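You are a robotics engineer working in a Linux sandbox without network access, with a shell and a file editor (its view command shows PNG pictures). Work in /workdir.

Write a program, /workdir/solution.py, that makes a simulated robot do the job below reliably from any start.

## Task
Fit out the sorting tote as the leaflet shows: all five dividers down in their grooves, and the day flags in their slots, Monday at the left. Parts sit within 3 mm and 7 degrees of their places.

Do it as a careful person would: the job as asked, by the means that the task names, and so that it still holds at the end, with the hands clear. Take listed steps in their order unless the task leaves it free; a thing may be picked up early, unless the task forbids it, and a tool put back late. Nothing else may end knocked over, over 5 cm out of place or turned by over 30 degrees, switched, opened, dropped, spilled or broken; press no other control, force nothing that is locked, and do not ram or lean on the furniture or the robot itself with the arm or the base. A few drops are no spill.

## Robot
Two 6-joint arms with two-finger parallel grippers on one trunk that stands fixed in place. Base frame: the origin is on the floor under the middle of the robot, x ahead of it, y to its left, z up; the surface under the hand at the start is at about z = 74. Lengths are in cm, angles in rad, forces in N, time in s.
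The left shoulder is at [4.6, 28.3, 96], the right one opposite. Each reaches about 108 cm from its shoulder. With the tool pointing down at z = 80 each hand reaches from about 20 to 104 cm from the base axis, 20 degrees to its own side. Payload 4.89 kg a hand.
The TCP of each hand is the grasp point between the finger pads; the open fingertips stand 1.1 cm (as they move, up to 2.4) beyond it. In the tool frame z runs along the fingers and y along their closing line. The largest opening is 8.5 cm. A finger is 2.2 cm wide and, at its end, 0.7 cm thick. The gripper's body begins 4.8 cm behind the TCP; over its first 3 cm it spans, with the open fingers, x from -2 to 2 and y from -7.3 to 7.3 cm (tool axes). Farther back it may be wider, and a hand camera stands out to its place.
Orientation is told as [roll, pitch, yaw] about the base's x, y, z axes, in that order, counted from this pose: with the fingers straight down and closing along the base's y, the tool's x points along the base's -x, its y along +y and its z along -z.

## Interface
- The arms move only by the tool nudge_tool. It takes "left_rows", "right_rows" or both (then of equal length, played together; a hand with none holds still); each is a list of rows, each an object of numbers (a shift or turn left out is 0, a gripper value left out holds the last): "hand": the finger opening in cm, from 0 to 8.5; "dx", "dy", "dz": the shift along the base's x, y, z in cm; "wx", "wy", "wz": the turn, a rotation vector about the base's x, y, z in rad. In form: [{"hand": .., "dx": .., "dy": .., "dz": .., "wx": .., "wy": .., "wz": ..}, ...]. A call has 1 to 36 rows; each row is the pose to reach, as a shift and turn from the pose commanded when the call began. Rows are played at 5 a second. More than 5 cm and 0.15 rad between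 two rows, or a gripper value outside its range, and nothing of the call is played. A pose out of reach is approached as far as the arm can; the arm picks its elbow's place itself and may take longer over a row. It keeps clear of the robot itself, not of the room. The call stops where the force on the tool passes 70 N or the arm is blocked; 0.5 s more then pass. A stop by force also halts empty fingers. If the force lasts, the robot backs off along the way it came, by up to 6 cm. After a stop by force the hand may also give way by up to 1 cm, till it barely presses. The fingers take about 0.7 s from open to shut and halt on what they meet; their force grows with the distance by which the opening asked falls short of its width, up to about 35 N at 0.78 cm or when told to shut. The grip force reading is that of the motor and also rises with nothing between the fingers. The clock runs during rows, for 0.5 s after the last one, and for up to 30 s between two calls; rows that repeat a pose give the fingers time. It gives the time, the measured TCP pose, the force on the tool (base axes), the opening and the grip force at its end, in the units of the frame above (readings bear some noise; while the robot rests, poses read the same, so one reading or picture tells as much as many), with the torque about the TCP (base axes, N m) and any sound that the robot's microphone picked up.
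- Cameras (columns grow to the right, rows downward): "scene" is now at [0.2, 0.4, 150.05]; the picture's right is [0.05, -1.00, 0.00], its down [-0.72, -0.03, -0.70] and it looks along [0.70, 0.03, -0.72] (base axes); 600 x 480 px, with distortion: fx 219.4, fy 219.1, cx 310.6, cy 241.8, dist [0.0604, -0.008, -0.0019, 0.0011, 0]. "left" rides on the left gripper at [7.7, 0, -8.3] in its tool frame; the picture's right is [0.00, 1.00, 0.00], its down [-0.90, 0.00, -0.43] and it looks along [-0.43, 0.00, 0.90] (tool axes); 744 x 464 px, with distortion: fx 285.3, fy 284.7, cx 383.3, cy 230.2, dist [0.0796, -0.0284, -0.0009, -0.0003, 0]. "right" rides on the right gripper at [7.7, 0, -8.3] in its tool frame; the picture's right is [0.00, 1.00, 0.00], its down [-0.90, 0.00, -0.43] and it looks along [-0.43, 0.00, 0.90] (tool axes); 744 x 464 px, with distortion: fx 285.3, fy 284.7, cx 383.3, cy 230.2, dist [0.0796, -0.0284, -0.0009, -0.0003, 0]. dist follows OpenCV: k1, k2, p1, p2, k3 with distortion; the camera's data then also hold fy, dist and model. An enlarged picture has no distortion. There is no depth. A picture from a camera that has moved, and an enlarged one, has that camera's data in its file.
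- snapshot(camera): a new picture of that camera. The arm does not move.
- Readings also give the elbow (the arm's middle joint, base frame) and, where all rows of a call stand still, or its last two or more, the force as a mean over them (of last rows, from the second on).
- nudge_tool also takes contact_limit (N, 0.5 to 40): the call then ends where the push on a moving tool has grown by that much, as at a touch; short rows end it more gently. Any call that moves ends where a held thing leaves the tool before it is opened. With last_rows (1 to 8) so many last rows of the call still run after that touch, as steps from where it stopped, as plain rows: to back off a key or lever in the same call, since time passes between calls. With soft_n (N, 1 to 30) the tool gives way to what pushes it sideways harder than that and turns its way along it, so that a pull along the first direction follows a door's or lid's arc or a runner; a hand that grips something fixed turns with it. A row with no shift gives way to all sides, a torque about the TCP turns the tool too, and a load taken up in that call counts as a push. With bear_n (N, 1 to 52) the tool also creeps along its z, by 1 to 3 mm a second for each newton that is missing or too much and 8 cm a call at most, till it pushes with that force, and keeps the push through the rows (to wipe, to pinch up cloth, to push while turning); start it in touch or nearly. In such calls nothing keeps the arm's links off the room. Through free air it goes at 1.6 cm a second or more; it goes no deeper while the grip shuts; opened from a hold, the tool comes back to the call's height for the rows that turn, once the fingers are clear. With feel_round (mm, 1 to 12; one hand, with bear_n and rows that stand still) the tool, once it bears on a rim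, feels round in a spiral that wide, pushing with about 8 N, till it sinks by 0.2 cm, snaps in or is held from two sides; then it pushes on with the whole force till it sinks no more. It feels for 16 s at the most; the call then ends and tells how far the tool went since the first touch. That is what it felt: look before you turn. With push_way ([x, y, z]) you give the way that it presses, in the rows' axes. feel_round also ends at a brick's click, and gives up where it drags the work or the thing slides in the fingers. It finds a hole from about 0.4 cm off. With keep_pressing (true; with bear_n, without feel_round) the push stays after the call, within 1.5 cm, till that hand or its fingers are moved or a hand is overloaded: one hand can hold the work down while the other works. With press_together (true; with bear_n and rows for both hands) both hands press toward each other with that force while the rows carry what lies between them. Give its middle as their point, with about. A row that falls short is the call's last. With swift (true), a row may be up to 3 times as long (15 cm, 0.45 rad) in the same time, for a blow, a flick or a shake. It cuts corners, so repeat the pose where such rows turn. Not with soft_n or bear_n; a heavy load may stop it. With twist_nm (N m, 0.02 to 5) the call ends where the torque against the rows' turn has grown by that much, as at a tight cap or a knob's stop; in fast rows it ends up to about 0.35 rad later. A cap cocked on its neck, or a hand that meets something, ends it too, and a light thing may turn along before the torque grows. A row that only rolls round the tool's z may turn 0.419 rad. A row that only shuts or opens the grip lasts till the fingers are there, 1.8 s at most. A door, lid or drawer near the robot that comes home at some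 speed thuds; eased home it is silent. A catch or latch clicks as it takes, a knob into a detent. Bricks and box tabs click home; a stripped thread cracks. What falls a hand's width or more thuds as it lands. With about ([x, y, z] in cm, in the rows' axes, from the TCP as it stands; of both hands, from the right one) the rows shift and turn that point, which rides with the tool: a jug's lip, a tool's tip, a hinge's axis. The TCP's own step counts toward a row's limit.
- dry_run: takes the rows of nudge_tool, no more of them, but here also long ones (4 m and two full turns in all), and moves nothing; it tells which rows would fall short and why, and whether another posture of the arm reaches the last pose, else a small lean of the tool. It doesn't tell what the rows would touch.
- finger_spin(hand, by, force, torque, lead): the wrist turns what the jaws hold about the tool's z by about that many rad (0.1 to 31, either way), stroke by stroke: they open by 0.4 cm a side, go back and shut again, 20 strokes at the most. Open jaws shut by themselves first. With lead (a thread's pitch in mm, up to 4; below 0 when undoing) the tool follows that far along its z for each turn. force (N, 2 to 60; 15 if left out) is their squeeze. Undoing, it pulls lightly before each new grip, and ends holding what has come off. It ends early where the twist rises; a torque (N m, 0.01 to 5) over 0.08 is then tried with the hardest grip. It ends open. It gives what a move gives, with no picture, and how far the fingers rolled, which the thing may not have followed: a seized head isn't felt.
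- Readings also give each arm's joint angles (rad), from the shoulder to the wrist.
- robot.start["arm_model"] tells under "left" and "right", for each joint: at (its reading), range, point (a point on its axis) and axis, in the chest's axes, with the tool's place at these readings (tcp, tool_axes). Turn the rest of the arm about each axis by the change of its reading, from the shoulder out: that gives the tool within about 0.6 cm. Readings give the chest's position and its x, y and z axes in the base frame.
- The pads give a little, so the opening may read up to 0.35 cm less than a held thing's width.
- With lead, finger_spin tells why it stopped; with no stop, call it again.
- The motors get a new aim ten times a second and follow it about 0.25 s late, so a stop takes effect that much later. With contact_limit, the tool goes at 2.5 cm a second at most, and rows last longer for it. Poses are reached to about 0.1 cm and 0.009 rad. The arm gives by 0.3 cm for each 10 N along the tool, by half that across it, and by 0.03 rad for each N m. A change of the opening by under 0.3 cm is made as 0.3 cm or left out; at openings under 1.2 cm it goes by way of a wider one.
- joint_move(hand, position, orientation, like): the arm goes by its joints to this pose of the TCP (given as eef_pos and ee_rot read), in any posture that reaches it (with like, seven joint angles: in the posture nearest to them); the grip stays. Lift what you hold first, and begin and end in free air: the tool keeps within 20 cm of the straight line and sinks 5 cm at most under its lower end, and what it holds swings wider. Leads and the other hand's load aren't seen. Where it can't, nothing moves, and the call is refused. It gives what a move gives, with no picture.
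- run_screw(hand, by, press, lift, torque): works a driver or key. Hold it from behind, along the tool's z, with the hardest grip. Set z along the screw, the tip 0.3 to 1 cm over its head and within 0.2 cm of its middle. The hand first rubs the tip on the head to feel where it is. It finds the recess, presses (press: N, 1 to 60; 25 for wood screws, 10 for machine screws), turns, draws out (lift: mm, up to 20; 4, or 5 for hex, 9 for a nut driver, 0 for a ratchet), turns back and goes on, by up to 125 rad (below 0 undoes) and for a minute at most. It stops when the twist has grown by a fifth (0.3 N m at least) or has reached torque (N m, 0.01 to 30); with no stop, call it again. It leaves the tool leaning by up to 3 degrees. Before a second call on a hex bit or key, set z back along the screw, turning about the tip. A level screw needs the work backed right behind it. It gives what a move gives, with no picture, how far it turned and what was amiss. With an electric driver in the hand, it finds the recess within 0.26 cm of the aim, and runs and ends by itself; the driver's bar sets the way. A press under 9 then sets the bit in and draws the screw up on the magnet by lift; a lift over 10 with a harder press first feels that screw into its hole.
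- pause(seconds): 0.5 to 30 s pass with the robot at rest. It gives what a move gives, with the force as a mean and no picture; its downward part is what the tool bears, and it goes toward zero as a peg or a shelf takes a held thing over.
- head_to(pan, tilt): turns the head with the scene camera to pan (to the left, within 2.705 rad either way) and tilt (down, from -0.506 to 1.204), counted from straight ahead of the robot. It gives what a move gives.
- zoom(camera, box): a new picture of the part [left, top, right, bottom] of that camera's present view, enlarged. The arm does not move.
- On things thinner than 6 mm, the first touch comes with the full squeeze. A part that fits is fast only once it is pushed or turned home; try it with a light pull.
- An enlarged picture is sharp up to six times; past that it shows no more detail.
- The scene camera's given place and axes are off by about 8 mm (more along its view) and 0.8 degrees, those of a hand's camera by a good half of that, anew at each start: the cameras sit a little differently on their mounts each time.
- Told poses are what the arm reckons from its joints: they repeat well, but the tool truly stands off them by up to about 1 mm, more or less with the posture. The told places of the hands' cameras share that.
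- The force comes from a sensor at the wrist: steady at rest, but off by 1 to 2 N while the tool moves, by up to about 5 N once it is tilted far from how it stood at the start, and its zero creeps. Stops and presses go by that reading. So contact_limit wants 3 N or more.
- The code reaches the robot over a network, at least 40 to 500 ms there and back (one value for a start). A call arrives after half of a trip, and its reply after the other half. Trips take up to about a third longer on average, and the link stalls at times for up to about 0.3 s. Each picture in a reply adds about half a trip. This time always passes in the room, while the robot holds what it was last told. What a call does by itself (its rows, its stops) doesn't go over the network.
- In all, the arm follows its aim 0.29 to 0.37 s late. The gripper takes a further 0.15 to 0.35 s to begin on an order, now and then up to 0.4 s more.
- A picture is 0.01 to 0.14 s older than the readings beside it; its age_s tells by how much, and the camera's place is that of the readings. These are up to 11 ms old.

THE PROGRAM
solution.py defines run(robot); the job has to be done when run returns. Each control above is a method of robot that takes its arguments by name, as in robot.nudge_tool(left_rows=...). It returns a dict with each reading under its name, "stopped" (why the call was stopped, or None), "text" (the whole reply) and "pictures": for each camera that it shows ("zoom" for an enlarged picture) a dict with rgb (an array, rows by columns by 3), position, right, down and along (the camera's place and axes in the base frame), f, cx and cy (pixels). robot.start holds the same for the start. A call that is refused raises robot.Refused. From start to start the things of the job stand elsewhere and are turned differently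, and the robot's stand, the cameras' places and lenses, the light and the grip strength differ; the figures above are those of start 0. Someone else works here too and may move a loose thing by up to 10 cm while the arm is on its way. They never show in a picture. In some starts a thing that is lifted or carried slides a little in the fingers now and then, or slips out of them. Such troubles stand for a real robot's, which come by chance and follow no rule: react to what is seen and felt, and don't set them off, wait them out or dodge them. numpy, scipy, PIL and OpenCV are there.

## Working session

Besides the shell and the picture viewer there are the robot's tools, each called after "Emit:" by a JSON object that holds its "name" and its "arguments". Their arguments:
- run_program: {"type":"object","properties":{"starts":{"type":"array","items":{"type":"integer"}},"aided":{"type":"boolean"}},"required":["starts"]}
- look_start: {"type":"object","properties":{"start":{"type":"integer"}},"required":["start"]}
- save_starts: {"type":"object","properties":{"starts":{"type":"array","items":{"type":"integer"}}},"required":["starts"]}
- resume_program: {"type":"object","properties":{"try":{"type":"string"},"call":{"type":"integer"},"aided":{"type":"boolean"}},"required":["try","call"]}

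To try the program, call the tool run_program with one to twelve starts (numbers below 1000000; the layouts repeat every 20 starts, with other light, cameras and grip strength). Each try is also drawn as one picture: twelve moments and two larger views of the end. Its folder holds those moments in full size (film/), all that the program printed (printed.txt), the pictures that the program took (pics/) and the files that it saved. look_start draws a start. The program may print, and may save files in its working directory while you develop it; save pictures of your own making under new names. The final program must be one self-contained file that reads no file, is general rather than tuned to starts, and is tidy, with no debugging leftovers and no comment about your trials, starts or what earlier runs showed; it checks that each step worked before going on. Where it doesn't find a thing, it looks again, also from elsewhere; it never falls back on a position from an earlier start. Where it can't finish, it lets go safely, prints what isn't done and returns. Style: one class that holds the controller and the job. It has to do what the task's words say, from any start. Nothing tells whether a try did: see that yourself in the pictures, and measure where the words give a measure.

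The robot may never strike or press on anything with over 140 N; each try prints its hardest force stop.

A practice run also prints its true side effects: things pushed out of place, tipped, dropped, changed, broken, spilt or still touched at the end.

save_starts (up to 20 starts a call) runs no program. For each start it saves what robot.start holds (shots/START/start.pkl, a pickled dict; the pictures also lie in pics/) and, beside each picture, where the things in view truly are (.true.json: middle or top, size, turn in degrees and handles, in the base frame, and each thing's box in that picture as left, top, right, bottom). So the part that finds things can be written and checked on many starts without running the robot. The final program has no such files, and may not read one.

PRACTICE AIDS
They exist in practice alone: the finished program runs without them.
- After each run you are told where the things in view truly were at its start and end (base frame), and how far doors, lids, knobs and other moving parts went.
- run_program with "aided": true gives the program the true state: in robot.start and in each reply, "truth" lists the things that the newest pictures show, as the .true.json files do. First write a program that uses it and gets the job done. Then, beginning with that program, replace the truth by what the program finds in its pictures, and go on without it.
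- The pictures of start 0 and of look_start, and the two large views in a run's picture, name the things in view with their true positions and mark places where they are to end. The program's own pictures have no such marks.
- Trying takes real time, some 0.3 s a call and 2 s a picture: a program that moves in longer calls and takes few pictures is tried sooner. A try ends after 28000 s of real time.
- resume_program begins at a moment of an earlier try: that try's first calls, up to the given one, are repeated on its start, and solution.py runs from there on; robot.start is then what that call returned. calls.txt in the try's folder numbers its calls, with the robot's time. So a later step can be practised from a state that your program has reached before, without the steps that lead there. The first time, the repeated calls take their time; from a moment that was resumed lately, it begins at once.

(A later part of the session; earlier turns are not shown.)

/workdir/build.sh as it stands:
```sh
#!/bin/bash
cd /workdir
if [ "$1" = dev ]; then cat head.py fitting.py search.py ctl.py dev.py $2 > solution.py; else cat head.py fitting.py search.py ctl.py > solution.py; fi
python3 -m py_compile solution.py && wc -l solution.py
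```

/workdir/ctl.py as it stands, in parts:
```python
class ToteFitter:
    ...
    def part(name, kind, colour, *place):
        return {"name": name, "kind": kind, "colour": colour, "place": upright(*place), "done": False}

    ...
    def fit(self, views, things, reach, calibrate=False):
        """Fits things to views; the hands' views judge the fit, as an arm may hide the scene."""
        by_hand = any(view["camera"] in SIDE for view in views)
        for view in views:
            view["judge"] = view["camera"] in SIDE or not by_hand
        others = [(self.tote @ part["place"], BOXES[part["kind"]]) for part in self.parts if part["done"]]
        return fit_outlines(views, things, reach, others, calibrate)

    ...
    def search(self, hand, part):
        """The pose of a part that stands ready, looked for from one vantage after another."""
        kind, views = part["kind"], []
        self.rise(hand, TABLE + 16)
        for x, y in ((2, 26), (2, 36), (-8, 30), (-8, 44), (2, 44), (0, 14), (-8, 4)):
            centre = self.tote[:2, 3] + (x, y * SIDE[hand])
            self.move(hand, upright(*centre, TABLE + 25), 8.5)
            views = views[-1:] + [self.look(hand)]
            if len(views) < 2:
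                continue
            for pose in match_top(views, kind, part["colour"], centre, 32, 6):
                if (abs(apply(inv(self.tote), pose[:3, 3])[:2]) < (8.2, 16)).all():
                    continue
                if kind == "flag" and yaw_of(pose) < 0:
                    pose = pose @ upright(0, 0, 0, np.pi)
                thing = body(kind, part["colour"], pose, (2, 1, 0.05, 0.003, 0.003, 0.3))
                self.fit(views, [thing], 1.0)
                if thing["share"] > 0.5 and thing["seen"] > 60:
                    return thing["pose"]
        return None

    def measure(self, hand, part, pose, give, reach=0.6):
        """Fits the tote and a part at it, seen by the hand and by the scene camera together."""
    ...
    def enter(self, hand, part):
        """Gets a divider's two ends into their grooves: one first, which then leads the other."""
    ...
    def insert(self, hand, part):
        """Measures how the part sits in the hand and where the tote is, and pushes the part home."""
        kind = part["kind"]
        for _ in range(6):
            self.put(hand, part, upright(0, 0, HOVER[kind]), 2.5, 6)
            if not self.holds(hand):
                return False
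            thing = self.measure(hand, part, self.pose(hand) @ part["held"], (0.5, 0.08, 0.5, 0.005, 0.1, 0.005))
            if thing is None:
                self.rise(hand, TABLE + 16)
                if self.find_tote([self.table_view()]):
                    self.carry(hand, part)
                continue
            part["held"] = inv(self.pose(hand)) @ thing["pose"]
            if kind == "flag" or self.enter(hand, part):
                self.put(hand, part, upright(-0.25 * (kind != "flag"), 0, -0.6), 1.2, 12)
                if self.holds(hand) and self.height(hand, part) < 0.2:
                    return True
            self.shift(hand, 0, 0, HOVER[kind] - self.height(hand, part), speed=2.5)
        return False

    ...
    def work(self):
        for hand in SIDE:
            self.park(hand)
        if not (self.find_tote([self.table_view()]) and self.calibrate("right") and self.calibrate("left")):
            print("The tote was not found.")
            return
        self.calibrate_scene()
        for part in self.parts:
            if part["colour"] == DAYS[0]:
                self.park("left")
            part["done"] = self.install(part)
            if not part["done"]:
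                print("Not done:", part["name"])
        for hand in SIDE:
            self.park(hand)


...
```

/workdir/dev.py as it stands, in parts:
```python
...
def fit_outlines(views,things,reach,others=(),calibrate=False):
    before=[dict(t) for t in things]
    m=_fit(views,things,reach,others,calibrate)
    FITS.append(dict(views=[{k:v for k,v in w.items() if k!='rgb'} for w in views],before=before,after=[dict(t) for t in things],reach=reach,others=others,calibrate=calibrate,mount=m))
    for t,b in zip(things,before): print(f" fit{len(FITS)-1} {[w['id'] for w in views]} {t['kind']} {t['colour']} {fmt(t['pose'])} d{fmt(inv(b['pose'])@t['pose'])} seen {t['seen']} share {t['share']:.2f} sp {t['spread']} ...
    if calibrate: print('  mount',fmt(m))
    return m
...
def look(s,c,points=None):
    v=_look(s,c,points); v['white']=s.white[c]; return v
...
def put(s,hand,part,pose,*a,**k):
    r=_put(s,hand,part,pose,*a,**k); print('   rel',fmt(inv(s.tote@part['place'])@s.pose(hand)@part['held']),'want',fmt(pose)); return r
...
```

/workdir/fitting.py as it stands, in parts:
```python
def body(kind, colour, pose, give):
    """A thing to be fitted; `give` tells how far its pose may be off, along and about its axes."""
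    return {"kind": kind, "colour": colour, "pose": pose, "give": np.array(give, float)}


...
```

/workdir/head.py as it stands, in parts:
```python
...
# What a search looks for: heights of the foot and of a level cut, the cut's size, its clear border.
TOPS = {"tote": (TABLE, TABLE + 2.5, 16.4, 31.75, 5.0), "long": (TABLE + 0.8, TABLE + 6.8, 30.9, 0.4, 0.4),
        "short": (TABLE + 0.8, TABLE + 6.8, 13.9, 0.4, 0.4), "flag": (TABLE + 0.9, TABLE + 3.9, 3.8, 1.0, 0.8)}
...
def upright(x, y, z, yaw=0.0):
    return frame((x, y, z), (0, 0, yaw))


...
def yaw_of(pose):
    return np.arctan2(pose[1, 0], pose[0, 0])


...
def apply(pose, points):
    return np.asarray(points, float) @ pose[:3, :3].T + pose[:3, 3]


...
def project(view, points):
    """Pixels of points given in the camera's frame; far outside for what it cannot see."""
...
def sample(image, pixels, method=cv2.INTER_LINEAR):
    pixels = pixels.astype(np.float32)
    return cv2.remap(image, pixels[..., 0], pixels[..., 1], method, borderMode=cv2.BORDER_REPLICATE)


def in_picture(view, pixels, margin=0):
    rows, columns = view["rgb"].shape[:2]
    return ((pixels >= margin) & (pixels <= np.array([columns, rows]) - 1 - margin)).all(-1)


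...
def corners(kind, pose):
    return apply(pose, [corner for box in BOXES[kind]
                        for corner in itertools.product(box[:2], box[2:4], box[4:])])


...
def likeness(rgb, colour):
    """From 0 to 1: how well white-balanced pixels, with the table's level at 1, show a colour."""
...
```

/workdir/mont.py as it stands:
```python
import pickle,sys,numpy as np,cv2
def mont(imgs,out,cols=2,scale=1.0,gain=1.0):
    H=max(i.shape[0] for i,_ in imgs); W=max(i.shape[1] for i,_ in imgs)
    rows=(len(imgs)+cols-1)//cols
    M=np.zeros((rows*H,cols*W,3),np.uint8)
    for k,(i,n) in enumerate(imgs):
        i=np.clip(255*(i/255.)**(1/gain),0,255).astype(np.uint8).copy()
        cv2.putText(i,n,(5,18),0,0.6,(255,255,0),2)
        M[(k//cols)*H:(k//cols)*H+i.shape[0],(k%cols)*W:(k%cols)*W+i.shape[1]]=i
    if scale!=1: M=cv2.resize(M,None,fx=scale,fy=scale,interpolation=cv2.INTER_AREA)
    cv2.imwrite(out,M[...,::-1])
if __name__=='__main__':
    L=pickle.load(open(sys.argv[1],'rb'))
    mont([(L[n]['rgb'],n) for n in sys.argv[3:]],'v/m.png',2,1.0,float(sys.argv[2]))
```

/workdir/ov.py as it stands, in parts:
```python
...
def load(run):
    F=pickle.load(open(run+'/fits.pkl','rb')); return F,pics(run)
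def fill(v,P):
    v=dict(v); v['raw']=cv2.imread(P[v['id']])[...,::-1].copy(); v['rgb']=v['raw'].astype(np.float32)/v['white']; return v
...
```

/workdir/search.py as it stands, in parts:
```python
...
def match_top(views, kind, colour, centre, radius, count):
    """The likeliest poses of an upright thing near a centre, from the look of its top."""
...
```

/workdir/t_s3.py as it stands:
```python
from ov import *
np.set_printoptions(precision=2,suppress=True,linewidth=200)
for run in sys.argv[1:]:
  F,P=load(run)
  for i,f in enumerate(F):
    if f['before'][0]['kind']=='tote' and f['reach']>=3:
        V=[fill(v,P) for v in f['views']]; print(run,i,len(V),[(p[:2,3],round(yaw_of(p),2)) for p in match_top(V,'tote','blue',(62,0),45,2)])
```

```bash
cd /workdir; cat > t_s4.py <<'E'
from ov import *
F,P=load('runs/006_start0'); V=[fill(v,P) for v in F[2]['views']]
ims=[(v['raw'],'') for v in V[:3]]+[(np.repeat((likeness(v['rgb'],'blue')*255).astype(np.uint8)[...,None],3,2),'') for v in V[:2]]
axis=np.arange(-45,45,.2); ground=np.stack([*np.meshgrid(axis+62,axis),np.full((len(axis),)*2,76.5)],-1); S=0
for v in V:
    px=project(v,apply(inv(v['pose']),ground)); S=S+likeness(sample(v['rgb'],px),'blue')*in_picture(v,px)/5
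ims.append((np.repeat((S*255).astype(np.uint8)[...,None],3,2),'mean'))
mont(ims,'v/m.jpg',3,.7,1)
E
python3 t_s4.py
```

```text
(no output)
```

View /workdir/v/m.jpg

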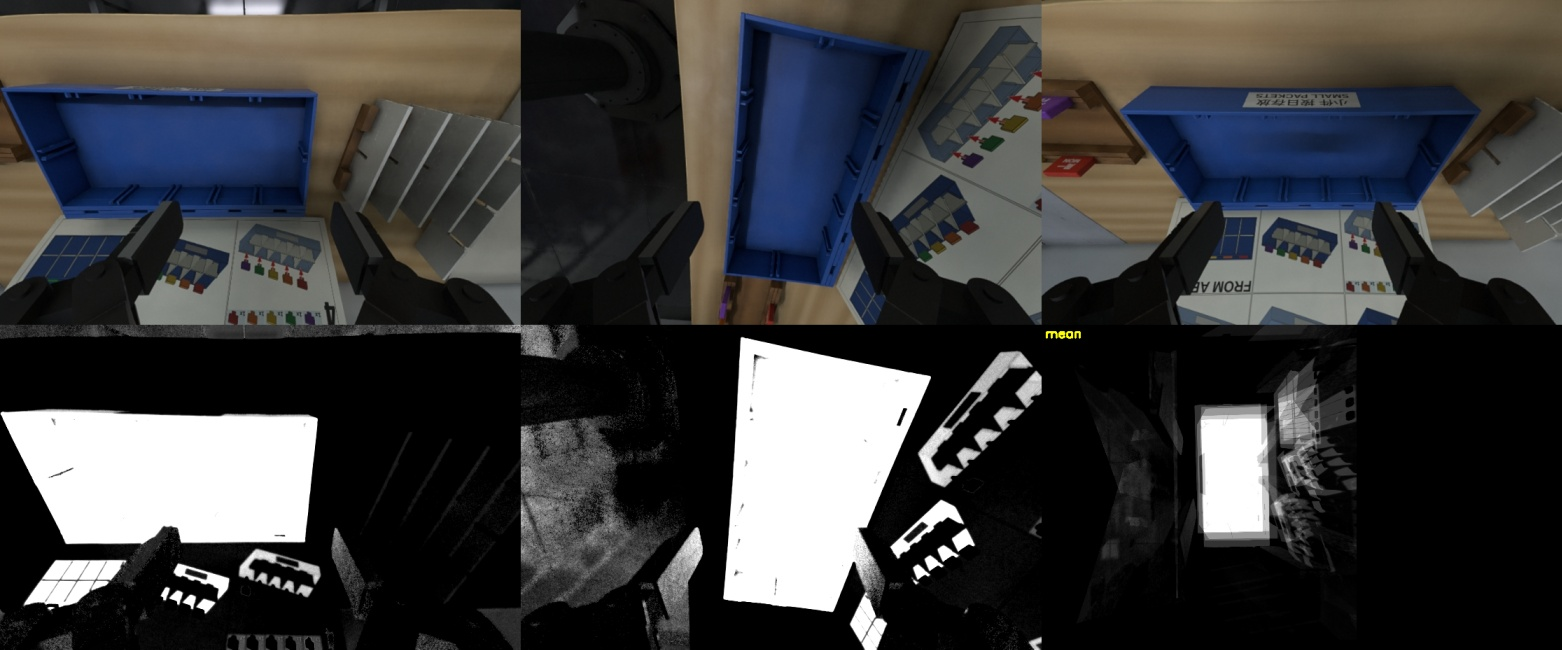

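```bash
cd /workdir; sed -i 's/"tote": (TABLE, TABLE + 2.5,/"tote": (TABLE, TABLE + 4.2,/' head.py; python3 t_s3.py runs/006_start0 runs/006_start1 | sed 's/np.float64//g; s/array//g'
python3 - <<'E'
s=open('ctl.py').read()
old=s[s.index("            for pose in match_top(views, kind, part"):s.index("        return None\n\n    def measure")]
new='''            found = []
            for pose in match_top(views, kind, part["colour"], centre, 32, 5):
                if (abs(apply(inv(self.tote), pose[:3, 3])[:2]) > (9.5, 17)).any():
                    pose = pose @ upright(0, 0, 0, np.pi * (kind == "flag" and yaw_of(pose) < 0))
                    found.append(body(kind, part["colour"], pose, (2, 1, 0.05, 0.003, 0.003, 0.3)))
                    self.fit(views, found[-1:], 1.0)
            found = [thing for thing in found if thing["share"] > 0.6 and thing["span"] > 0.75]
            if found:
                return max(found, key=lambda thing: thing["seen"] * thing["share"])["pose"]
'''
s=s.replace(old,new)
s=s.replace('''            if kind == "flag" or self.enter(hand, part):
''','''            if self.put(hand, part, upright(0, 0, 1.8), 2.0, 6) if kind == "flag" else self.enter(hand, part):
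''')
s=s.replace('''            if not part["done"]:
                print("Not done:", part["name"])
''','''            if not part["done"]:
                print("Not done:", part["name"])
                self.look("scene", corners("tote", self.tote @ np.diag([2.5, 2.5, 2, 1])))
                break
''')
open('ctl.py','w').write(s)
s=open('dev.py').read()
s=s.replace("share {t['share']:.2f} sp","share {t['share']:.2f} span {t['span']:.1f} sp")
open('dev.py','w').write(s)
E
./build.sh dev
```

```text
runs/006_start0 0 1 [(([69.8, -2.6]), (0.03)), (([61.4, -4.6]), (0.33))]
runs/006_start0 1 5 [(([71. , -1.8]), (0.03)), (([79. ,  6.2]), (-1.37))]
runs/006_start0 2 5 [(([71. , -2.2]), (0.03)), (([79. ,  5.8]), (-1.37))]
runs/006_start0 3 5 [(([71. , -2.2]), (0.03)), (([79. ,  5.8]), (-1.37))]
runs/006_start0 4 5 [(([71. , -2.2]), (0.03)), (([79. ,  5.8]), (-1.37))]
runs/006_start0 5 1 [(([69.8, -2.6]), (0.03)), (([61.4, -4.6]), (0.33))]
runs/006_start0 6 5 [(([71. , -2.2]), (0.03)), (([79. ,  6.2]), (-1.37))]
runs/006_start0 7 1 [(([69.4, -2.6]), (0.03)), (([77.4,  4.6]), (-1.37))]
runs/006_start1 0 1 [(([66.6,  5.4]), (-0.07)), (([58.2,  4.6]), (0.23))]
runs/006_start1 1 5 [(([65. ,  5.4]), (-0.07)), (([72.6, -3.4]), (1.33))]
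runs/006_start1 2 5 [(([65.4,  5. ]), (-0.07)), (([73. , -3.8]), (1.33))]
runs/006_start1 3 1 [(([66.2,  5.4]), (-0.07)), (([73.8, -3.4]), (1.33))]
684 solution.py
```

Emit:
{"name": "run_program", "arguments": {"starts": [1,2,3,4,5,6,7,8,9,10,11,12], "aided": true}}

```text
start 1: the program ran to its end; ended at 541 s after 297 calls; force stops 0; side effects: none; picture: runs/007_start1/film.png
truly, at the start (base frame, cm): sorting tote middle [64.9, 5.1, 76.5], turned -95.0 degrees; long divider middle [77.6, 44.0, 77.8], turned 1.0 degrees; short divider middle [77.7, 40.0, 77.8], turned 1.0 degrees; short divider middle [77.7, 36.0, 77.8], turned 1.0 degrees; short divider middle [77.8, 32.0, 77.8], turned 1.0 degrees; short divider middle [77.8, 28.0, 77.8], turned 1.0 degrees; red day flag middle [61.8, -19.9, 77.0], turned -91.0 degrees; orange day flag middle [53.8, -22.8, 77.0], turned -91.0 degrees; yellow day flag middle [61.7, -26.1, 77.0], turned -91.0 degrees; green day flag middle [53.6, -29.0, 77.0], turned -91.0 degrees; purple day flag middle [53.9, -16.6, 77.0], turned -91.0 degrees; flag stand middle [57.8, -22.9, 75.1], turned -91.0 degrees; divider stand middle [77.7, 36.0, 75.2], turned -89.0 degrees; return label middle [55.9, -49.5, 81.5], turned -90.0 degrees; label feeder middle [59.9, -49.5, 77.7], turned -90.0 degrees; leaflet middle [85.0, 3.4, 88.2], turned -91.0 degrees
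truly, at the end (base frame, cm): sorting tote middle [64.3, 5.3, 76.5], turned -96.0 degrees; long divider middle [63.5, 5.4, 77.4], turned -96.0 degrees; short divider middle [63.1, 2.3, 77.4], turned -6.0 degrees; short divider middle [63.7, 8.5, 77.4], turned -6.0 degrees; short divider middle [62.6, -3.9, 77.4], turned -5.0 degrees; short divider middle [64.3, 14.6, 77.4], turned -6.0 degrees; red day flag middle [72.6, 16.9, 79.7], turned -96.0 degrees; orange day flag middle [72.0, 10.8, 79.7], turned -96.0 degrees; yellow day flag middle [71.5, 4.7, 79.7], turned -95.0 degrees; green day flag middle [70.8, -1.6, 79.7], turned -96.0 degrees; purple day flag middle [70.2, -7.7, 79.7], turned -96.0 degrees; return label middle [55.9, -49.5, 81.5], turned -90.0 degrees; label feeder middle [59.9, -49.5, 77.7], turned -90.0 degrees; charger box middle [43.3, -49.5, 75.0], turned -94.0 degrees; folded orange t-shirt middle [43.4, 62.7, 77.0], turned -89.0 degrees; earphone box middle [33.3, -49.5, 74.9], turned -87.0 degrees
22 0.    0.    0.001]
 fit103 [103, 104, 105] flag purple [70.24 -7.73 80.59 | -0.000 -0.016 1.471] d[0.07 0.00 -0.03 | -0.002 -0.018 0.000] seen 78 share 0.81 span 0.6 sp [0.06  0.031 0.032 0.003 0.021 0.005]
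> measure purple flag = obj held [0.01 0.00 -4.53 | 0.000 -0.000 0.000]
  #290 t527.1 r n4 d(0.01,0.03,-1.17)  cl6 -> [70.26, -7.71, 83.93] [0.0, 0.012, 1.471] F[-0.2, 0.5, 1.1] T[-0.05, -0.02, 0.01] gap0.81  
    TRUE purple day flag [70.2, -7.8, 81.5] yaw -96.0 tilt 1 [79.4, 83.6] was [70.2, -7.8, 82.7] -96.0
   rel [0.06 -0.02 1.77 | -0.002 -0.006 -0.002] want [0.00 0.00 1.80 | 0.000 0.000 0.000]
  #291 t530.3 r n11 d(-0.00,0.00,-2.40)  cl12 -> [70.25, -7.73, 82.13] [0.0, 0.007, 1.473] F[0.3, 0.1, 1.2] T[0.02, 0.03, 0.0] gap0.81 STOP stopped in row 11 (right hand): the force on the tool changed by as much as was asked; the commanded pose now lies on the row's line, as far along as the tool got stopped in row 11 (right hand): the force on the tool changed by as much as was asked; the commanded pose now lies on the row's line, as far along as the tool got
    TRUE purple day flag [70.2, -7.7, 79.7] yaw -96.0 tilt 0 [77.6, 81.8] was [70.2, -7.8, 81.5] -96.0
   rel [0.06 -0.01 -0.03 | -0.002 -0.011 -0.000] want [-0.00 0.00 -0.60 | 0.000 0.000 0.000]
> insert purple flag = True held [0.07 0.00 -4.55 | -0.002 -0.018 0.000]
  #292 t531.7 r n1 d(0.00,0.00,0.00) 2.2 cl -> [70.26, -7.73, 82.13] [0.0, 0.007, 1.473] F[0.0, -0.1, 1.3] T[0.04, -0.01, 0.0] gap2.16  
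  #293 t533.6 r n5 d(0.00,0.00,9.00)  cl -> [70.26, -7.73, 91.12] [0.0, 0.007, 1.473] F[0.0, 0.1, 0.6] T[0.0, -0.01, -0.02] gap2.16  
 fit104 [106, 107] tote blue [64.25 5.27 74.00 | -0.000 0.000 -0.097] d[-0.03 -0.01 -0.00 | 0.000 0.000 0.000] seen 95 share 0.97 span 1.0 sp [0.036 0.035 0.023 0.    0.    0.001]
 fit104 [106, 107] flag purple [70.23 -7.75 77.58 | -0.006 -0.003 1.477] d[-0.01 0.00 -0.02 | -0.006 -0.003 0.004] seen 110 share 0.75 span 1.0 sp [0.037 0.036 0.029 0.005 0.005 0.004]
> measure purple flag = obj held [0.07 0.00 -4.55 | -0.002 -0.018 0.000]
> seated purple flag = True held [0.07 0.00 -4.55 | -0.002 -0.018 0.000]
> install purple flag = True held [0.07 0.00 -4.55 | -0.002 -0.018 0.000]
  #296 t535.7 l n2 d(-0.01,-0.01,-0.01)  cl -> [48.05, 46.0, 100.04] [-0.002, -0.002, -0.003] F[-0.3, -0.1, 0.0] T[0.0, -0.05, 0.01] gap2.21  
  #297 t540.5 r n20 d(-22.25,-38.27,8.87)  cl -> [48.0, -45.97, 100.03] [0.0, 0.0, 0.0] F[0.3, 0.9, 0.7] T[-0.11, 0.06, -0.02] gap2.16  
real 560 cpu 15

start 2: the program crashed; ended at 7 s after 3 calls; force stops 0; side effects: none; picture: runs/007_start2/film.png
truly, at the start (base frame, cm): sorting tote middle [62.2, 9.1, 76.5], turned -97.0 degrees; long divider middle [68.9, 49.2, 77.8], turned 1.0 degrees; short divider middle [68.9, 45.2, 77.8], turned 1.0 degrees; short divider middle [69.0, 41.2, 77.8], turned 1.0 degrees; short divider middle [69.1, 37.2, 77.8], turned 1.0 degrees; short divider middle [69.2, 33.2, 77.8], turned 1.0 degrees; red day flag middle [69.7, -19.3, 77.0], turned -94.0 degrees; orange day flag middle [61.5, -21.8, 77.0], turned -94.0 degrees; yellow day flag middle [69.3, -25.5, 77.0], turned -94.0 degrees; green day flag middle [61.1, -28.0, 77.0], turned -94.0 degrees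; purple day flag middle [62.0, -15.7, 77.0], turned -94.0 degrees; flag stand middle [65.5, -22.1, 75.1], turned -94.0 degrees; return label middle [50.9, -44.5, 81.5], turned -90.0 degrees; label feeder middle [54.9, -44.5, 77.7], turned -90.0 degrees; divider stand middle [69.0, 41.2, 75.2], turned -89.0 degrees; leaflet middle [81.7, 8.0, 88.2], turned -90.0 degrees
truly, at the end (base frame, cm): sorting tote middle [62.2, 9.1, 76.5], turned -97.0 degrees; long divider middle [68.9, 49.2, 77.8], turned 1.0 degrees; short divider middle [68.9, 45.2, 77.8], turned 1.0 degrees; short divider middle [69.0, 41.2, 77.8], turned 1.0 degrees; short divider middle [69.1, 37.2, 77.8], turned 1.0 degrees; short divider middle [69.2, 33.2, 77.8], turned 1.0 degrees; red day flag middle [69.7, -19.3, 77.0], turned -94.0 degrees; orange day flag middle [61.5, -21.8, 77.0], turned -94.0 degrees; yellow day flag middle [69.3, -25.5, 77.0], turned -94.0 degrees; green day flag middle [61.1, -28.0, 77.0], turned -94.0 degrees; purple day flag middle [62.0, -15.7, 77.0], turned -94.0 degrees; return label middle [50.9, -44.5, 81.5], turned -90.0 degrees; label feeder middle [54.9, -44.5, 77.7], turned -90.0 degrees; charger box middle [38.3, -44.5, 75.0], turned -94.0 degrees; brown mailer left inner wall middle [37.3, -57.5, 74.1], turned to 0.0 degrees (shut 90.0, open 0.0); brown mailer left wall top middle [37.3, -61.1, 74.1], turned to 0.0 degrees (shut 90.0, open 0.0)
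truly, parts that move: brown mailer left inner wall turns from 90 (shut) to 0 (open) degrees: 0 at the start, 0 to 0 on the way, 0 at the end; brown mailer left wall top turns from 90 (shut) to 0 (open) degrees: 0 at the start, 0 to 0 on the way, 0 at the end
  #1 t2.5 l n8 d(-6.41,13.30,-5.69)  cl -> [47.99, 46.04, 100.01] [0.0, 0.0, 0.0] F[0.5, 0.2, 0.1] T[-0.03, 0.06, 0.01] gap8.53  
  #2 t6.1 r n13 d(-21.98,-17.92,-1.60)  cl -> [47.99, -46.0, 99.99] [0.0, 0.0, 0.0] F[-0.3, 0.1, -0.4] T[0.0, -0.03, -0.01] gap8.53  
real 5 cpu 1
Traceback (most recent call last):
  File "solution.py", line 683, in run
    try: ToteFitter(Spy(robot)).work()
         ~~~~~~~~~~~~~~~~~~~~~~~~~~~^^
  File "solution.py", line 610, in work
    if not (self.find_tote([self.table_view()]) and self.calibrate("right") and self.calibrate("left")):
                            ~~~~~~~~~~~~~~~^^
  File "solution.py", line 448, in table_view
    return self.look("scene", list(itertools.product((45, 90), (-42, 42), [TABLE])))
           ~~~~~~~~~^^^^^^^^^^^^^^^^^^^^^^^^^^^^^^^^^^^^^^^^^^^^^^^^^^^^^^^^^^^^^^^^
  File "solution.py", line 675, in look
    v=_look(s,c,points); v['white']=s.white[c]; return v
  File "solution.py", line 416, in look
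    picture = self.robot.zoom(camera=camera, box=box)["pictures"]["zoom"]
              ~~~~~~~~~~~~~~~^^^^^^^^^^^^^^^^^^^^^^^^
  File "solution.py", line 653, in f
    s.note(o)
    ~~~~~~^^^
  File "solution.py", line 637, in note
    if any(norm(np.subtract(t['centre'],x['centre']))<.25 and abs(t['yaw']-x['yaw'])<1.5 and abs(t['tilt']-x['tilt'])<1.5 for t in same): continue
       ~~~^^^^^^^^^^^^^^^^^^^^^^^^^^^^^^^^^^^^^^^^^^^^^^^^^^^^^^^^^^^^^^^^^^^^^^^^^^^^^^^^^^^^^^^^^^^^^^^^^^^^^^^^^^^^^^^^^^^^^^^^^^^^^^
  File "solution.py", line 637, in <genexpr>
    if any(norm(np.subtract(t['centre'],x['centre']))<.25 and abs(t['yaw']-x['yaw'])<1.5 and abs(t['tilt']-x['tilt'])<1.5 for t in same): continue
                                                                  ~^^^^^^^
KeyError: 'yaw'

start 3: the program ran to its end; ended at 410 s after 236 calls; force stops 0; side effects: none; picture: runs/007_start3/film.png
truly, at the start (base frame, cm): sorting tote middle [64.8, -1.2, 76.5], turned -89.0 degrees; long divider middle [70.4, 37.4, 77.8], turned -2.0 degrees; short divider middle [70.2, 33.4, 77.8], turned -2.0 degrees; short divider middle [70.1, 29.4, 77.8], turned -2.0 degrees; short divider middle [69.9, 25.4, 77.8], turned -2.0 degrees; short divider middle [69.8, 21.4, 77.8], turned -2.0 degrees; red day flag middle [65.3, -25.5, 77.0], turned -59.0 degrees; orange day flag middle [60.0, -32.3, 77.0], turned -59.0 degrees; yellow day flag middle [68.5, -30.8, 77.0], turned -59.0 degrees; green day flag middle [63.2, -37.6, 77.0], turned -59.0 degrees; purple day flag middle [56.8, -27.0, 77.0], turned -59.0 degrees; flag stand middle [63.5, -30.2, 75.1], turned -59.0 degrees; return label middle [55.9, -54.5, 81.5], turned -90.0 degrees; label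 feeder middle [59.9, -54.5, 77.7], turned -90.0 degrees; leaflet middle [85.7, -9.9, 88.2], turned -89.0 degrees; charger box middle [43.3, -54.5, 75.0], turned -94.0 degrees
truly, at the end (base frame, cm): sorting tote middle [64.1, -1.1, 76.5], turned -89.0 degrees; long divider middle [63.3, -1.1, 77.4], turned -89.0 degrees; short divider middle [63.5, -10.4, 77.4], turned 1.0 degrees; short divider middle [63.2, 2.0, 77.4], turned 1.0 degrees; short divider middle [63.3, -4.2, 77.4], turned 1.0 degrees; short divider middle [63.1, 8.2, 77.4], turned 1.0 degrees; red day flag middle [71.1, 11.4, 79.7], turned -89.0 degrees; orange day flag middle [60.0, -32.3, 77.0], turned -59.0 degrees; yellow day flag middle [68.5, -30.8, 77.0], turned -59.0 degrees; green day flag middle [63.2, -37.6, 77.0], turned -59.0 degrees; purple day flag middle [56.8, -27.0, 77.0], turned -59.0 degrees; return label middle [55.9, -54.5, 81.5], turned -90.0 degrees; folded orange t-shirt middle [43.4, 57.7, 77.0], turned -89.0 degrees; label feeder middle [59.9, -54.5, 77.7], turned -90.0 degrees; charger box middle [43.3, -54.5, 75.0], turned -94.0 degrees; folded orange t-shirt middle [43.9, 58.2, 75.0], turned -91.0 degrees
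.31 74.88 | 0.000 0.000 2.107] d[-0.02 0.01 -0.00 | 0.000 -0.000 -0.001] seen 13 share 0.12 span 0.1 sp [0.157 0.087 0.049 0.003 0.003 0.045]
> fetch orange flag = False 
  #223 t383.4 r n6 d(0.00,0.00,10.52)  cl -> [60.02, -32.28, 90.02] [0.002, 0.0, 2.105] F[0.6, -0.5, 0.5] T[0.05, 0.07, 0.02] gap2.64  
  #224 t388.9 r n24 d(6.07,5.26,8.99) 8.5 cl -> [66.12, -26.98, 99.0] [0.002, 0.003, 0.002] F[-0.3, -0.4, -0.4] T[0.05, -0.03, -0.04] gap8.51  
  #226 t391.1 r n6 d(-0.01,-10.01,0.00) 8.5 cl -> [66.1, -37.03, 98.98] [0.002, 0.003, 0.002] F[-0.5, 0.2, -0.7] T[-0.05, -0.07, 0.0] gap8.51  
 fit65 [78, 79] flag orange [60.04 -32.26 74.87 | -0.001 0.000 2.085] d[0.30 0.06 -0.03 | -0.001 0.000 0.014] seen 261 share 0.89 span 1.0 sp [0.034 0.032 0.047 0.003 0.003 0.004]
 fit66 [78, 79] flag orange [59.57 -31.48 74.89 | -0.001 -0.000 2.107] d[-0.71 0.07 -0.01 | -0.001 -0.000 -0.164] seen 136 share 0.47 span 0.8 sp [0.054 0.033 0.049 0.003 0.003 0.008]
 fit67 [78, 79] flag orange [61.42 -34.48 74.89 | -0.000 0.000 2.156] d[-0.12 0.39 -0.01 | -0.000 0.000 -0.314] seen 82 share 0.28 span 0.4 sp [0.044 0.05  0.049 0.003 0.003 0.027]
> search orange flag = [60.04 -32.26 74.87 | -0.001 0.000 2.085] 
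  #228 t396.8 r n23 d(-7.55,7.38,-12.52) 2.6 cl -> [58.56, -29.66, 86.51] [0.002, 0.002, 2.082] F[0.5, -0.3, 0.1] T[0.06, 0.08, 0.02] gap2.64  
 fit68 [80] flag orange [60.03 -32.27 74.90 | -0.001 0.001 2.107] d[-0.00 0.01 0.02 | -0.000 0.000 0.022] seen 119 share 0.82 span 1.0 sp [0.043 0.037 0.046 0.003 0.003 0.004]
  #230 t398.3 r n3 d(1.47,-2.62,-3.49)  cl -> [59.99, -32.33, 82.99] [-0.003, -0.002, 2.11] F[-0.1, -0.7, 1.1] T[0.1, -0.03, 0.01] gap2.64  
  #231 t400.7 r n8 d(0.01,0.02,-3.50)  cl6 -> [60.06, -32.24, 79.48] [-0.005, 0.0, 2.11] F[0.5, 0.1, 0.5] T[-0.01, 0.07, 0.03] gap2.64  
 fit69 [81] flag orange [60.10 -32.38 74.90 | -0.001 0.001 2.116] d[-0.13 -0.01 0.00 | 0.000 -0.000 0.009] seen 31 share 0.28 span 0.1 sp [0.097 0.039 0.049 0.003 0.003 0.011]
> fetch orange flag = False 
> install orange flag = False 
Not done: orange flag
  #234 t402.2 l n2 d(-0.00,0.00,-0.00)  cl -> [48.02, 46.0, 100.01] [-0.002, 0.0, -0.004] F[-0.2, -0.2, -0.1] T[0.01, -0.03, -0.01] gap2.21  
  #235 t404.1 r n6 d(0.00,0.00,10.50)  cl -> [60.05, -32.25, 90.08] [-0.005, 0.0, 2.11] F[-0.2, -0.9, -0.6] T[0.11, -0.06, -0.02] gap2.64  
  #236 t409.6 r n24 d(-12.03,-13.73,9.98)  cl -> [48.02, -45.98, 99.94] [0.0, -0.001, 0.002] F[1.2, 0.0, 0.1] T[0.0, 0.16, -0.01] gap2.64  
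real 439 cpu 14

start 4: the program ran to its end; ended at 226 s after 109 calls; force stops 0; side effects: sorter long is still touched; picture: runs/007_start4/film.png
truly, at the start (base frame, cm): sorting tote middle [58.7, 3.0, 76.5], turned -84.0 degrees; long divider middle [64.3, 43.0, 77.8], turned -8.0 degrees; short divider middle [63.8, 39.0, 77.8], turned -8.0 degrees; short divider middle [63.2, 35.1, 77.8], turned -8.0 degrees; short divider middle [62.7, 31.1, 77.8], turned -8.0 degrees; short divider middle [62.2, 27.1, 77.8], turned -8.0 degrees; red day flag middle [67.8, -24.4, 77.0], turned -88.0 degrees; orange day flag middle [59.9, -27.8, 77.0], turned -88.0 degrees; yellow day flag middle [68.0, -30.6, 77.0], turned -88.0 degrees; green day flag middle [60.2, -34.0, 77.0], turned -88.0 degrees; purple day flag middle [59.7, -21.6, 77.0], turned -88.0 degrees; flag stand middle [63.9, -27.6, 75.1], turned -88.0 degrees; divider stand middle [63.2, 35.1, 75.2], turned -98.0 degrees; leaflet middle [79.0, 0.6, 88.2], turned -91.0 degrees; return label middle [50.9, -49.5, 81.5], turned -90.0 degrees; label feeder middle [54.9, -49.5, 77.7], turned -90.0 degrees
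truly, at the end (base frame, cm): sorting tote middle [58.7, 3.0, 76.5], turned -84.0 degrees; long divider middle [52.3, 45.9, 102.0], turned 0.0 degrees; short divider middle [63.8, 39.0, 77.8], turned -8.0 degrees; short divider middle [63.2, 35.1, 77.8], turned -8.0 degrees; short divider middle [62.7, 31.1, 77.8], turned -8.0 degrees; short divider middle [62.2, 27.1, 77.8], turned -8.0 degrees; red day flag middle [67.8, -24.4, 77.0], turned -88.0 degrees; orange day flag middle [59.9, -27.8, 77.0], turned -88.0 degrees; yellow day flag middle [68.0, -30.6, 77.0], turned -88.0 degrees; green day flag middle [60.2, -34.0, 77.0], turned -88.0 degrees; purple day flag middle [59.7, -21.6, 77.0], turned -88.0 degrees; return label middle [50.9, -49.5, 81.5], turned -90.0 degrees; label feeder middle [54.9, -49.5, 77.7], turned -90.0 degrees; charger box middle [38.3, -49.5, 75.0], turned -94.0 degrees; folded orange t-shirt middle [38.4, 62.7, 77.0], turned -89.0 degrees; divider stand middle [63.2, 35.1, 75.2], turned -98.0 degrees
0.030 -0.003] want [0.19 0.00 4.60 | 0.000 -0.029 0.000]
  #102 t210.1 l n4 d(-0.02,0.25,-0.00)  cl10 -> [58.08, 1.11, 84.21] [0.016, 0.883, -1.464] F[-0.6, -0.1, -0.7] T[0.01, 0.05, -0.07] gap0.39  
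    TRUE long divider [58.5, -3.1, 82.2] yaw -85.0 tilt 2 [78.7, 85.6] was [58.5, -3.4, 82.2] -85.0
   rel [-0.07 0.04 4.60 | 0.005 -0.030 -0.003] want [-0.06 0.00 4.60 | 0.000 -0.029 0.000]
  #103 t213.0 l n10 d(-0.01,0.09,-0.51)  cl10 -> [58.12, 1.14, 83.86] [0.017, 0.897, -1.466] F[-0.5, 1.0, 4.3] T[-0.63, 0.04, -0.07] gap0.39  
    TRUE long divider [58.5, -3.1, 81.8] yaw -85.0 tilt 1 [78.5, 85.1] was [58.5, -3.1, 82.2] -85.0
   rel [-0.17 0.09 4.28 | 0.006 -0.016 -0.006] want [-0.30 0.00 4.15 | 0.000 0.000 0.000]
  #104 t214.9 l n7 d(0.00,-0.05,-1.15)  cl7 -> [58.12, 1.06, 83.55] [0.021, 0.873, -1.464] F[-0.8, -0.4, 0.6] T[-0.18, 0.06, -0.11] gap0.39 STOP stopped in row 5 (left hand): the force on the tool changed by as much as was asked; the commanded pose now lies on the row's line, as far along as the tool got stopped in row 5 (left hand): the force on the tool changed by as much as was asked; the commanded pose now lies on the row's line, as far along as the tool got
    TRUE long divider [58.5, -3.2, 81.6] yaw -85.0 tilt 3 [77.9, 85.3] was [58.5, -3.1, 81.8] -85.0
   rel [0.03 0.09 3.92 | 0.009 -0.040 -0.007] want [-0.25 0.00 3.00 | 0.000 0.000 0.000]
> enter long divider = False held [2.84 0.01 -4.75 | -0.004 -0.913 -0.001]
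  #105 t217.1 l n6 d(0.00,0.00,2.08)  cl -> [58.16, 1.11, 85.64] [0.021, 0.878, -1.465] F[-0.4, -0.4, -0.9] T[0.05, 0.09, -0.06] gap0.39  
    TRUE long divider [58.6, -3.2, 83.7] yaw -85.0 tilt 2 [80.0, 87.3] was [58.5, -3.2, 81.6] -85.0
> insert long divider = False held [2.84 0.01 -4.75 | -0.004 -0.913 -0.001]
> install long divider = False held [2.84 0.01 -4.75 | -0.004 -0.913 -0.001]
Not done: long divider
  #107 t219.1 l n3 d(0.00,0.00,4.37)  cl -> [58.15, 1.08, 90.02] [0.021, 0.878, -1.462] F[-0.6, -0.4, -1.3] T[0.11, 0.06, -0.08] gap0.39  
    TRUE long divider [58.6, -3.2, 88.0] yaw -85.0 tilt 2 [84.4, 91.6] was [58.6, -3.2, 83.7] -85.0
  #108 t224.3 l n21 d(-10.14,44.92,9.99)  cl -> [48.03, 45.93, 100.0] [0.0, 0.0, -0.004] F[-0.2, -0.3, -0.3] T[0.02, 0.0, -0.01] gap0.39  
    TRUE long divider [52.3, 45.9, 102.0] yaw 0.0 tilt 53 [87.9, 116.1] was [58.6, -3.2, 88.0] -85.0
  #109 t225.7 r n2 d(0.00,-0.00,0.00)  cl -> [47.99, -45.99, 100.0] [0.0, 0.002, -0.002] F[0.8, 0.6, 0.3] T[-0.1, 0.12, 0.01] gap8.53  
real 260 cpu 5

start 5: the program ran to its end; ended at 574 s after 300 calls; force stops 0; side effects: sorter thu is still touched; picture: runs/007_start5/film.png
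truly, at the start (base frame, cm): sorting tote middle [56.3, 5.7, 76.5], turned -87.0 degrees; long divider middle [66.1, 44.6, 77.8], turned -5.0 degrees; short divider middle [65.7, 40.6, 77.8], turned -5.0 degrees; short divider middle [65.4, 36.6, 77.8], turned -5.0 degrees; short divider middle [65.0, 32.7, 77.8], turned -5.0 degrees; short divider middle [64.6, 28.7, 77.8], turned -5.0 degrees; red day flag middle [61.3, -21.0, 77.0], turned -59.0 degrees; orange day flag middle [56.0, -27.8, 77.0], turned -59.0 degrees; yellow day flag middle [64.5, -26.4, 77.0], turned -59.0 degrees; green day flag middle [59.2, -33.1, 77.0], turned -59.0 degrees; purple day flag middle [52.8, -22.5, 77.0], turned -59.0 degrees; divider stand middle [65.4, 36.6, 75.2], turned -95.0 degrees; flag stand middle [59.4, -25.8, 75.1], turned -59.0 degrees; leaflet middle [79.9, -4.2, 88.2], turned -85.0 degrees; label feeder middle [54.9, -49.5, 77.7], turned -90.0 degrees; return label middle [50.9, -49.5, 81.5], turned -90.0 degrees
truly, at the end (base frame, cm): sorting tote middle [55.7, 5.9, 76.5], turned -88.0 degrees; long divider middle [54.8, 5.9, 77.4], turned -88.0 degrees; short divider middle [55.2, -3.4, 77.4], turned 3.0 degrees; short divider middle [54.9, 2.8, 77.4], turned 2.0 degrees; short divider middle [54.7, 9.0, 77.4], turned 2.0 degrees; short divider middle [54.5, 15.2, 77.4], turned 2.0 degrees; red day flag middle [62.4, 18.6, 79.7], turned -88.0 degrees; orange day flag middle [62.6, 12.4, 79.7], turned -88.0 degrees; yellow day flag middle [62.9, 6.2, 79.7], turned -88.0 degrees; green day flag middle [48.0, -46.0, 97.6], turned 180.0 degrees; purple day flag middle [52.8, -22.5, 77.0], turned -59.0 degrees; return label middle [50.9, -49.5, 81.5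], turned -90.0 degrees; label feeder middle [54.9, -49.5, 77.7], turned -90.0 degrees; charger box middle [38.3, -49.5, 75.0], turned -94.0 degrees; folded orange t-shirt middle [38.3, 62.7, 77.0], turned -89.0 degrees; folded orange t-shirt middle [38.9, 63.3, 75.0], turned -91.0 degrees
 3.00 | 0.000 0.000 0.000]
 fit76 [103, 104, 105] tote blue [55.71 5.94 73.93 | -0.000 -0.000 0.039] d[-0.01 0.01 0.00 | -0.000 0.000 -0.000] seen 100 share 0.89 span 1.0 sp [0.033 0.033 0.022 0.    0.    0.001]
 fit76 [103, 104, 105] flag green [63.19 -0.06 80.58 | -0.004 0.019 1.607] d[-0.08 -0.00 0.07 | -0.001 0.022 -0.000] seen 106 share 0.88 span 0.6 sp [0.1   0.031 0.143 0.004 0.033 0.005]
> measure green flag = obj held [0.40 0.07 -5.20 | -0.003 -0.017 0.006]
  #294 t560.5 r n5 d(-0.01,-0.03,-1.27)  cl6 -> [63.27, -0.31, 84.48] [0.0, 0.002, 1.6] F[-0.4, 0.3, 1.0] T[-0.04, -0.04, 0.03] gap0.79  
    TRUE green day flag [63.2, -0.3, 82.0] yaw -88.0 tilt 1 [79.9, 84.1] was [63.2, -0.3, 83.2] -88.0
   rel [-0.03 -0.06 1.81 | -0.004 0.006 -0.004] want [0.00 0.00 1.80 | 0.000 0.000 0.000]
  #295 t562.9 r n11 d(0.00,-0.00,-2.40)  cl12 -> [63.27, -0.3, 83.56] [0.0, 0.002, 1.602] F[-0.8, 0.4, 2.3] T[-0.1, -0.1, 0.04] gap0.79 STOP stopped in row 8 (right hand): the force on the tool changed by as much as was asked; the commanded pose now lies on the row's line, as far along as the tool got stopped in row 8 (right hand): the force on the tool changed by as much as was asked; the commanded pose now lies on the row's line, as far along as the tool got
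    TRUE green day flag [63.2, -0.3, 81.1] yaw -88.0 tilt 1 [79.0, 83.2] was [63.2, -0.3, 82.0] -88.0
   rel [-0.02 -0.06 0.89 | -0.004 0.006 -0.002] want [-0.00 0.00 -0.60 | 0.000 0.000 0.000]
  #296 t565.1 r n6 d(0.00,0.00,2.11)  cl -> [63.24, -0.3, 85.64] [0.0, 0.002, 1.602] F[-0.9, 0.3, 0.5] T[-0.05, -0.12, 0.03] gap0.79  
    TRUE green day flag [63.2, -0.3, 83.2] yaw -88.0 tilt 1 [81.0, 85.3] was [63.2, -0.3, 81.1] -88.0
> insert green flag = False held [0.32 0.06 -5.14 | -0.004 0.004 0.006]
> install green flag = False held [0.32 0.06 -5.14 | -0.004 0.004 0.006]
Not done: green flag
  #298 t567.0 l n2 d(-0.01,0.00,0.01)  cl -> [48.03, 45.99, 99.98] [0.0, 0.005, 0.0] F[0.4, 0.0, 0.5] T[0.01, 0.07, -0.01] gap2.2  
  #299 t568.6 r n3 d(0.00,0.00,4.34)  cl -> [63.24, -0.32, 89.96] [0.002, 0.002, 1.602] F[-0.8, 0.2, -0.4] T[-0.02, -0.12, 0.03] gap0.79  
    TRUE green day flag [63.2, -0.3, 87.5] yaw -88.0 tilt 1 [85.4, 89.6] was [63.2, -0.3, 83.2] -88.0
  #300 t574.0 r n22 d(-15.25,-45.69,10.01)  cl -> [48.0, -46.0, 100.01] [0.004, -0.003, 0.002] F[-0.5, 0.2, 0.6] T[-0.04, -0.06, 0.02] gap0.79  
    TRUE green day flag [48.0, -46.0, 97.6] yaw 180.0 tilt 1 [95.5, 99.7] was [63.2, -0.3, 87.5] -88.0
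real 600 cpu 13

start 6: the program ran to its end; ended at 549 s after 291 calls; force stops 0; side effects: none; picture: runs/007_start6/film.png
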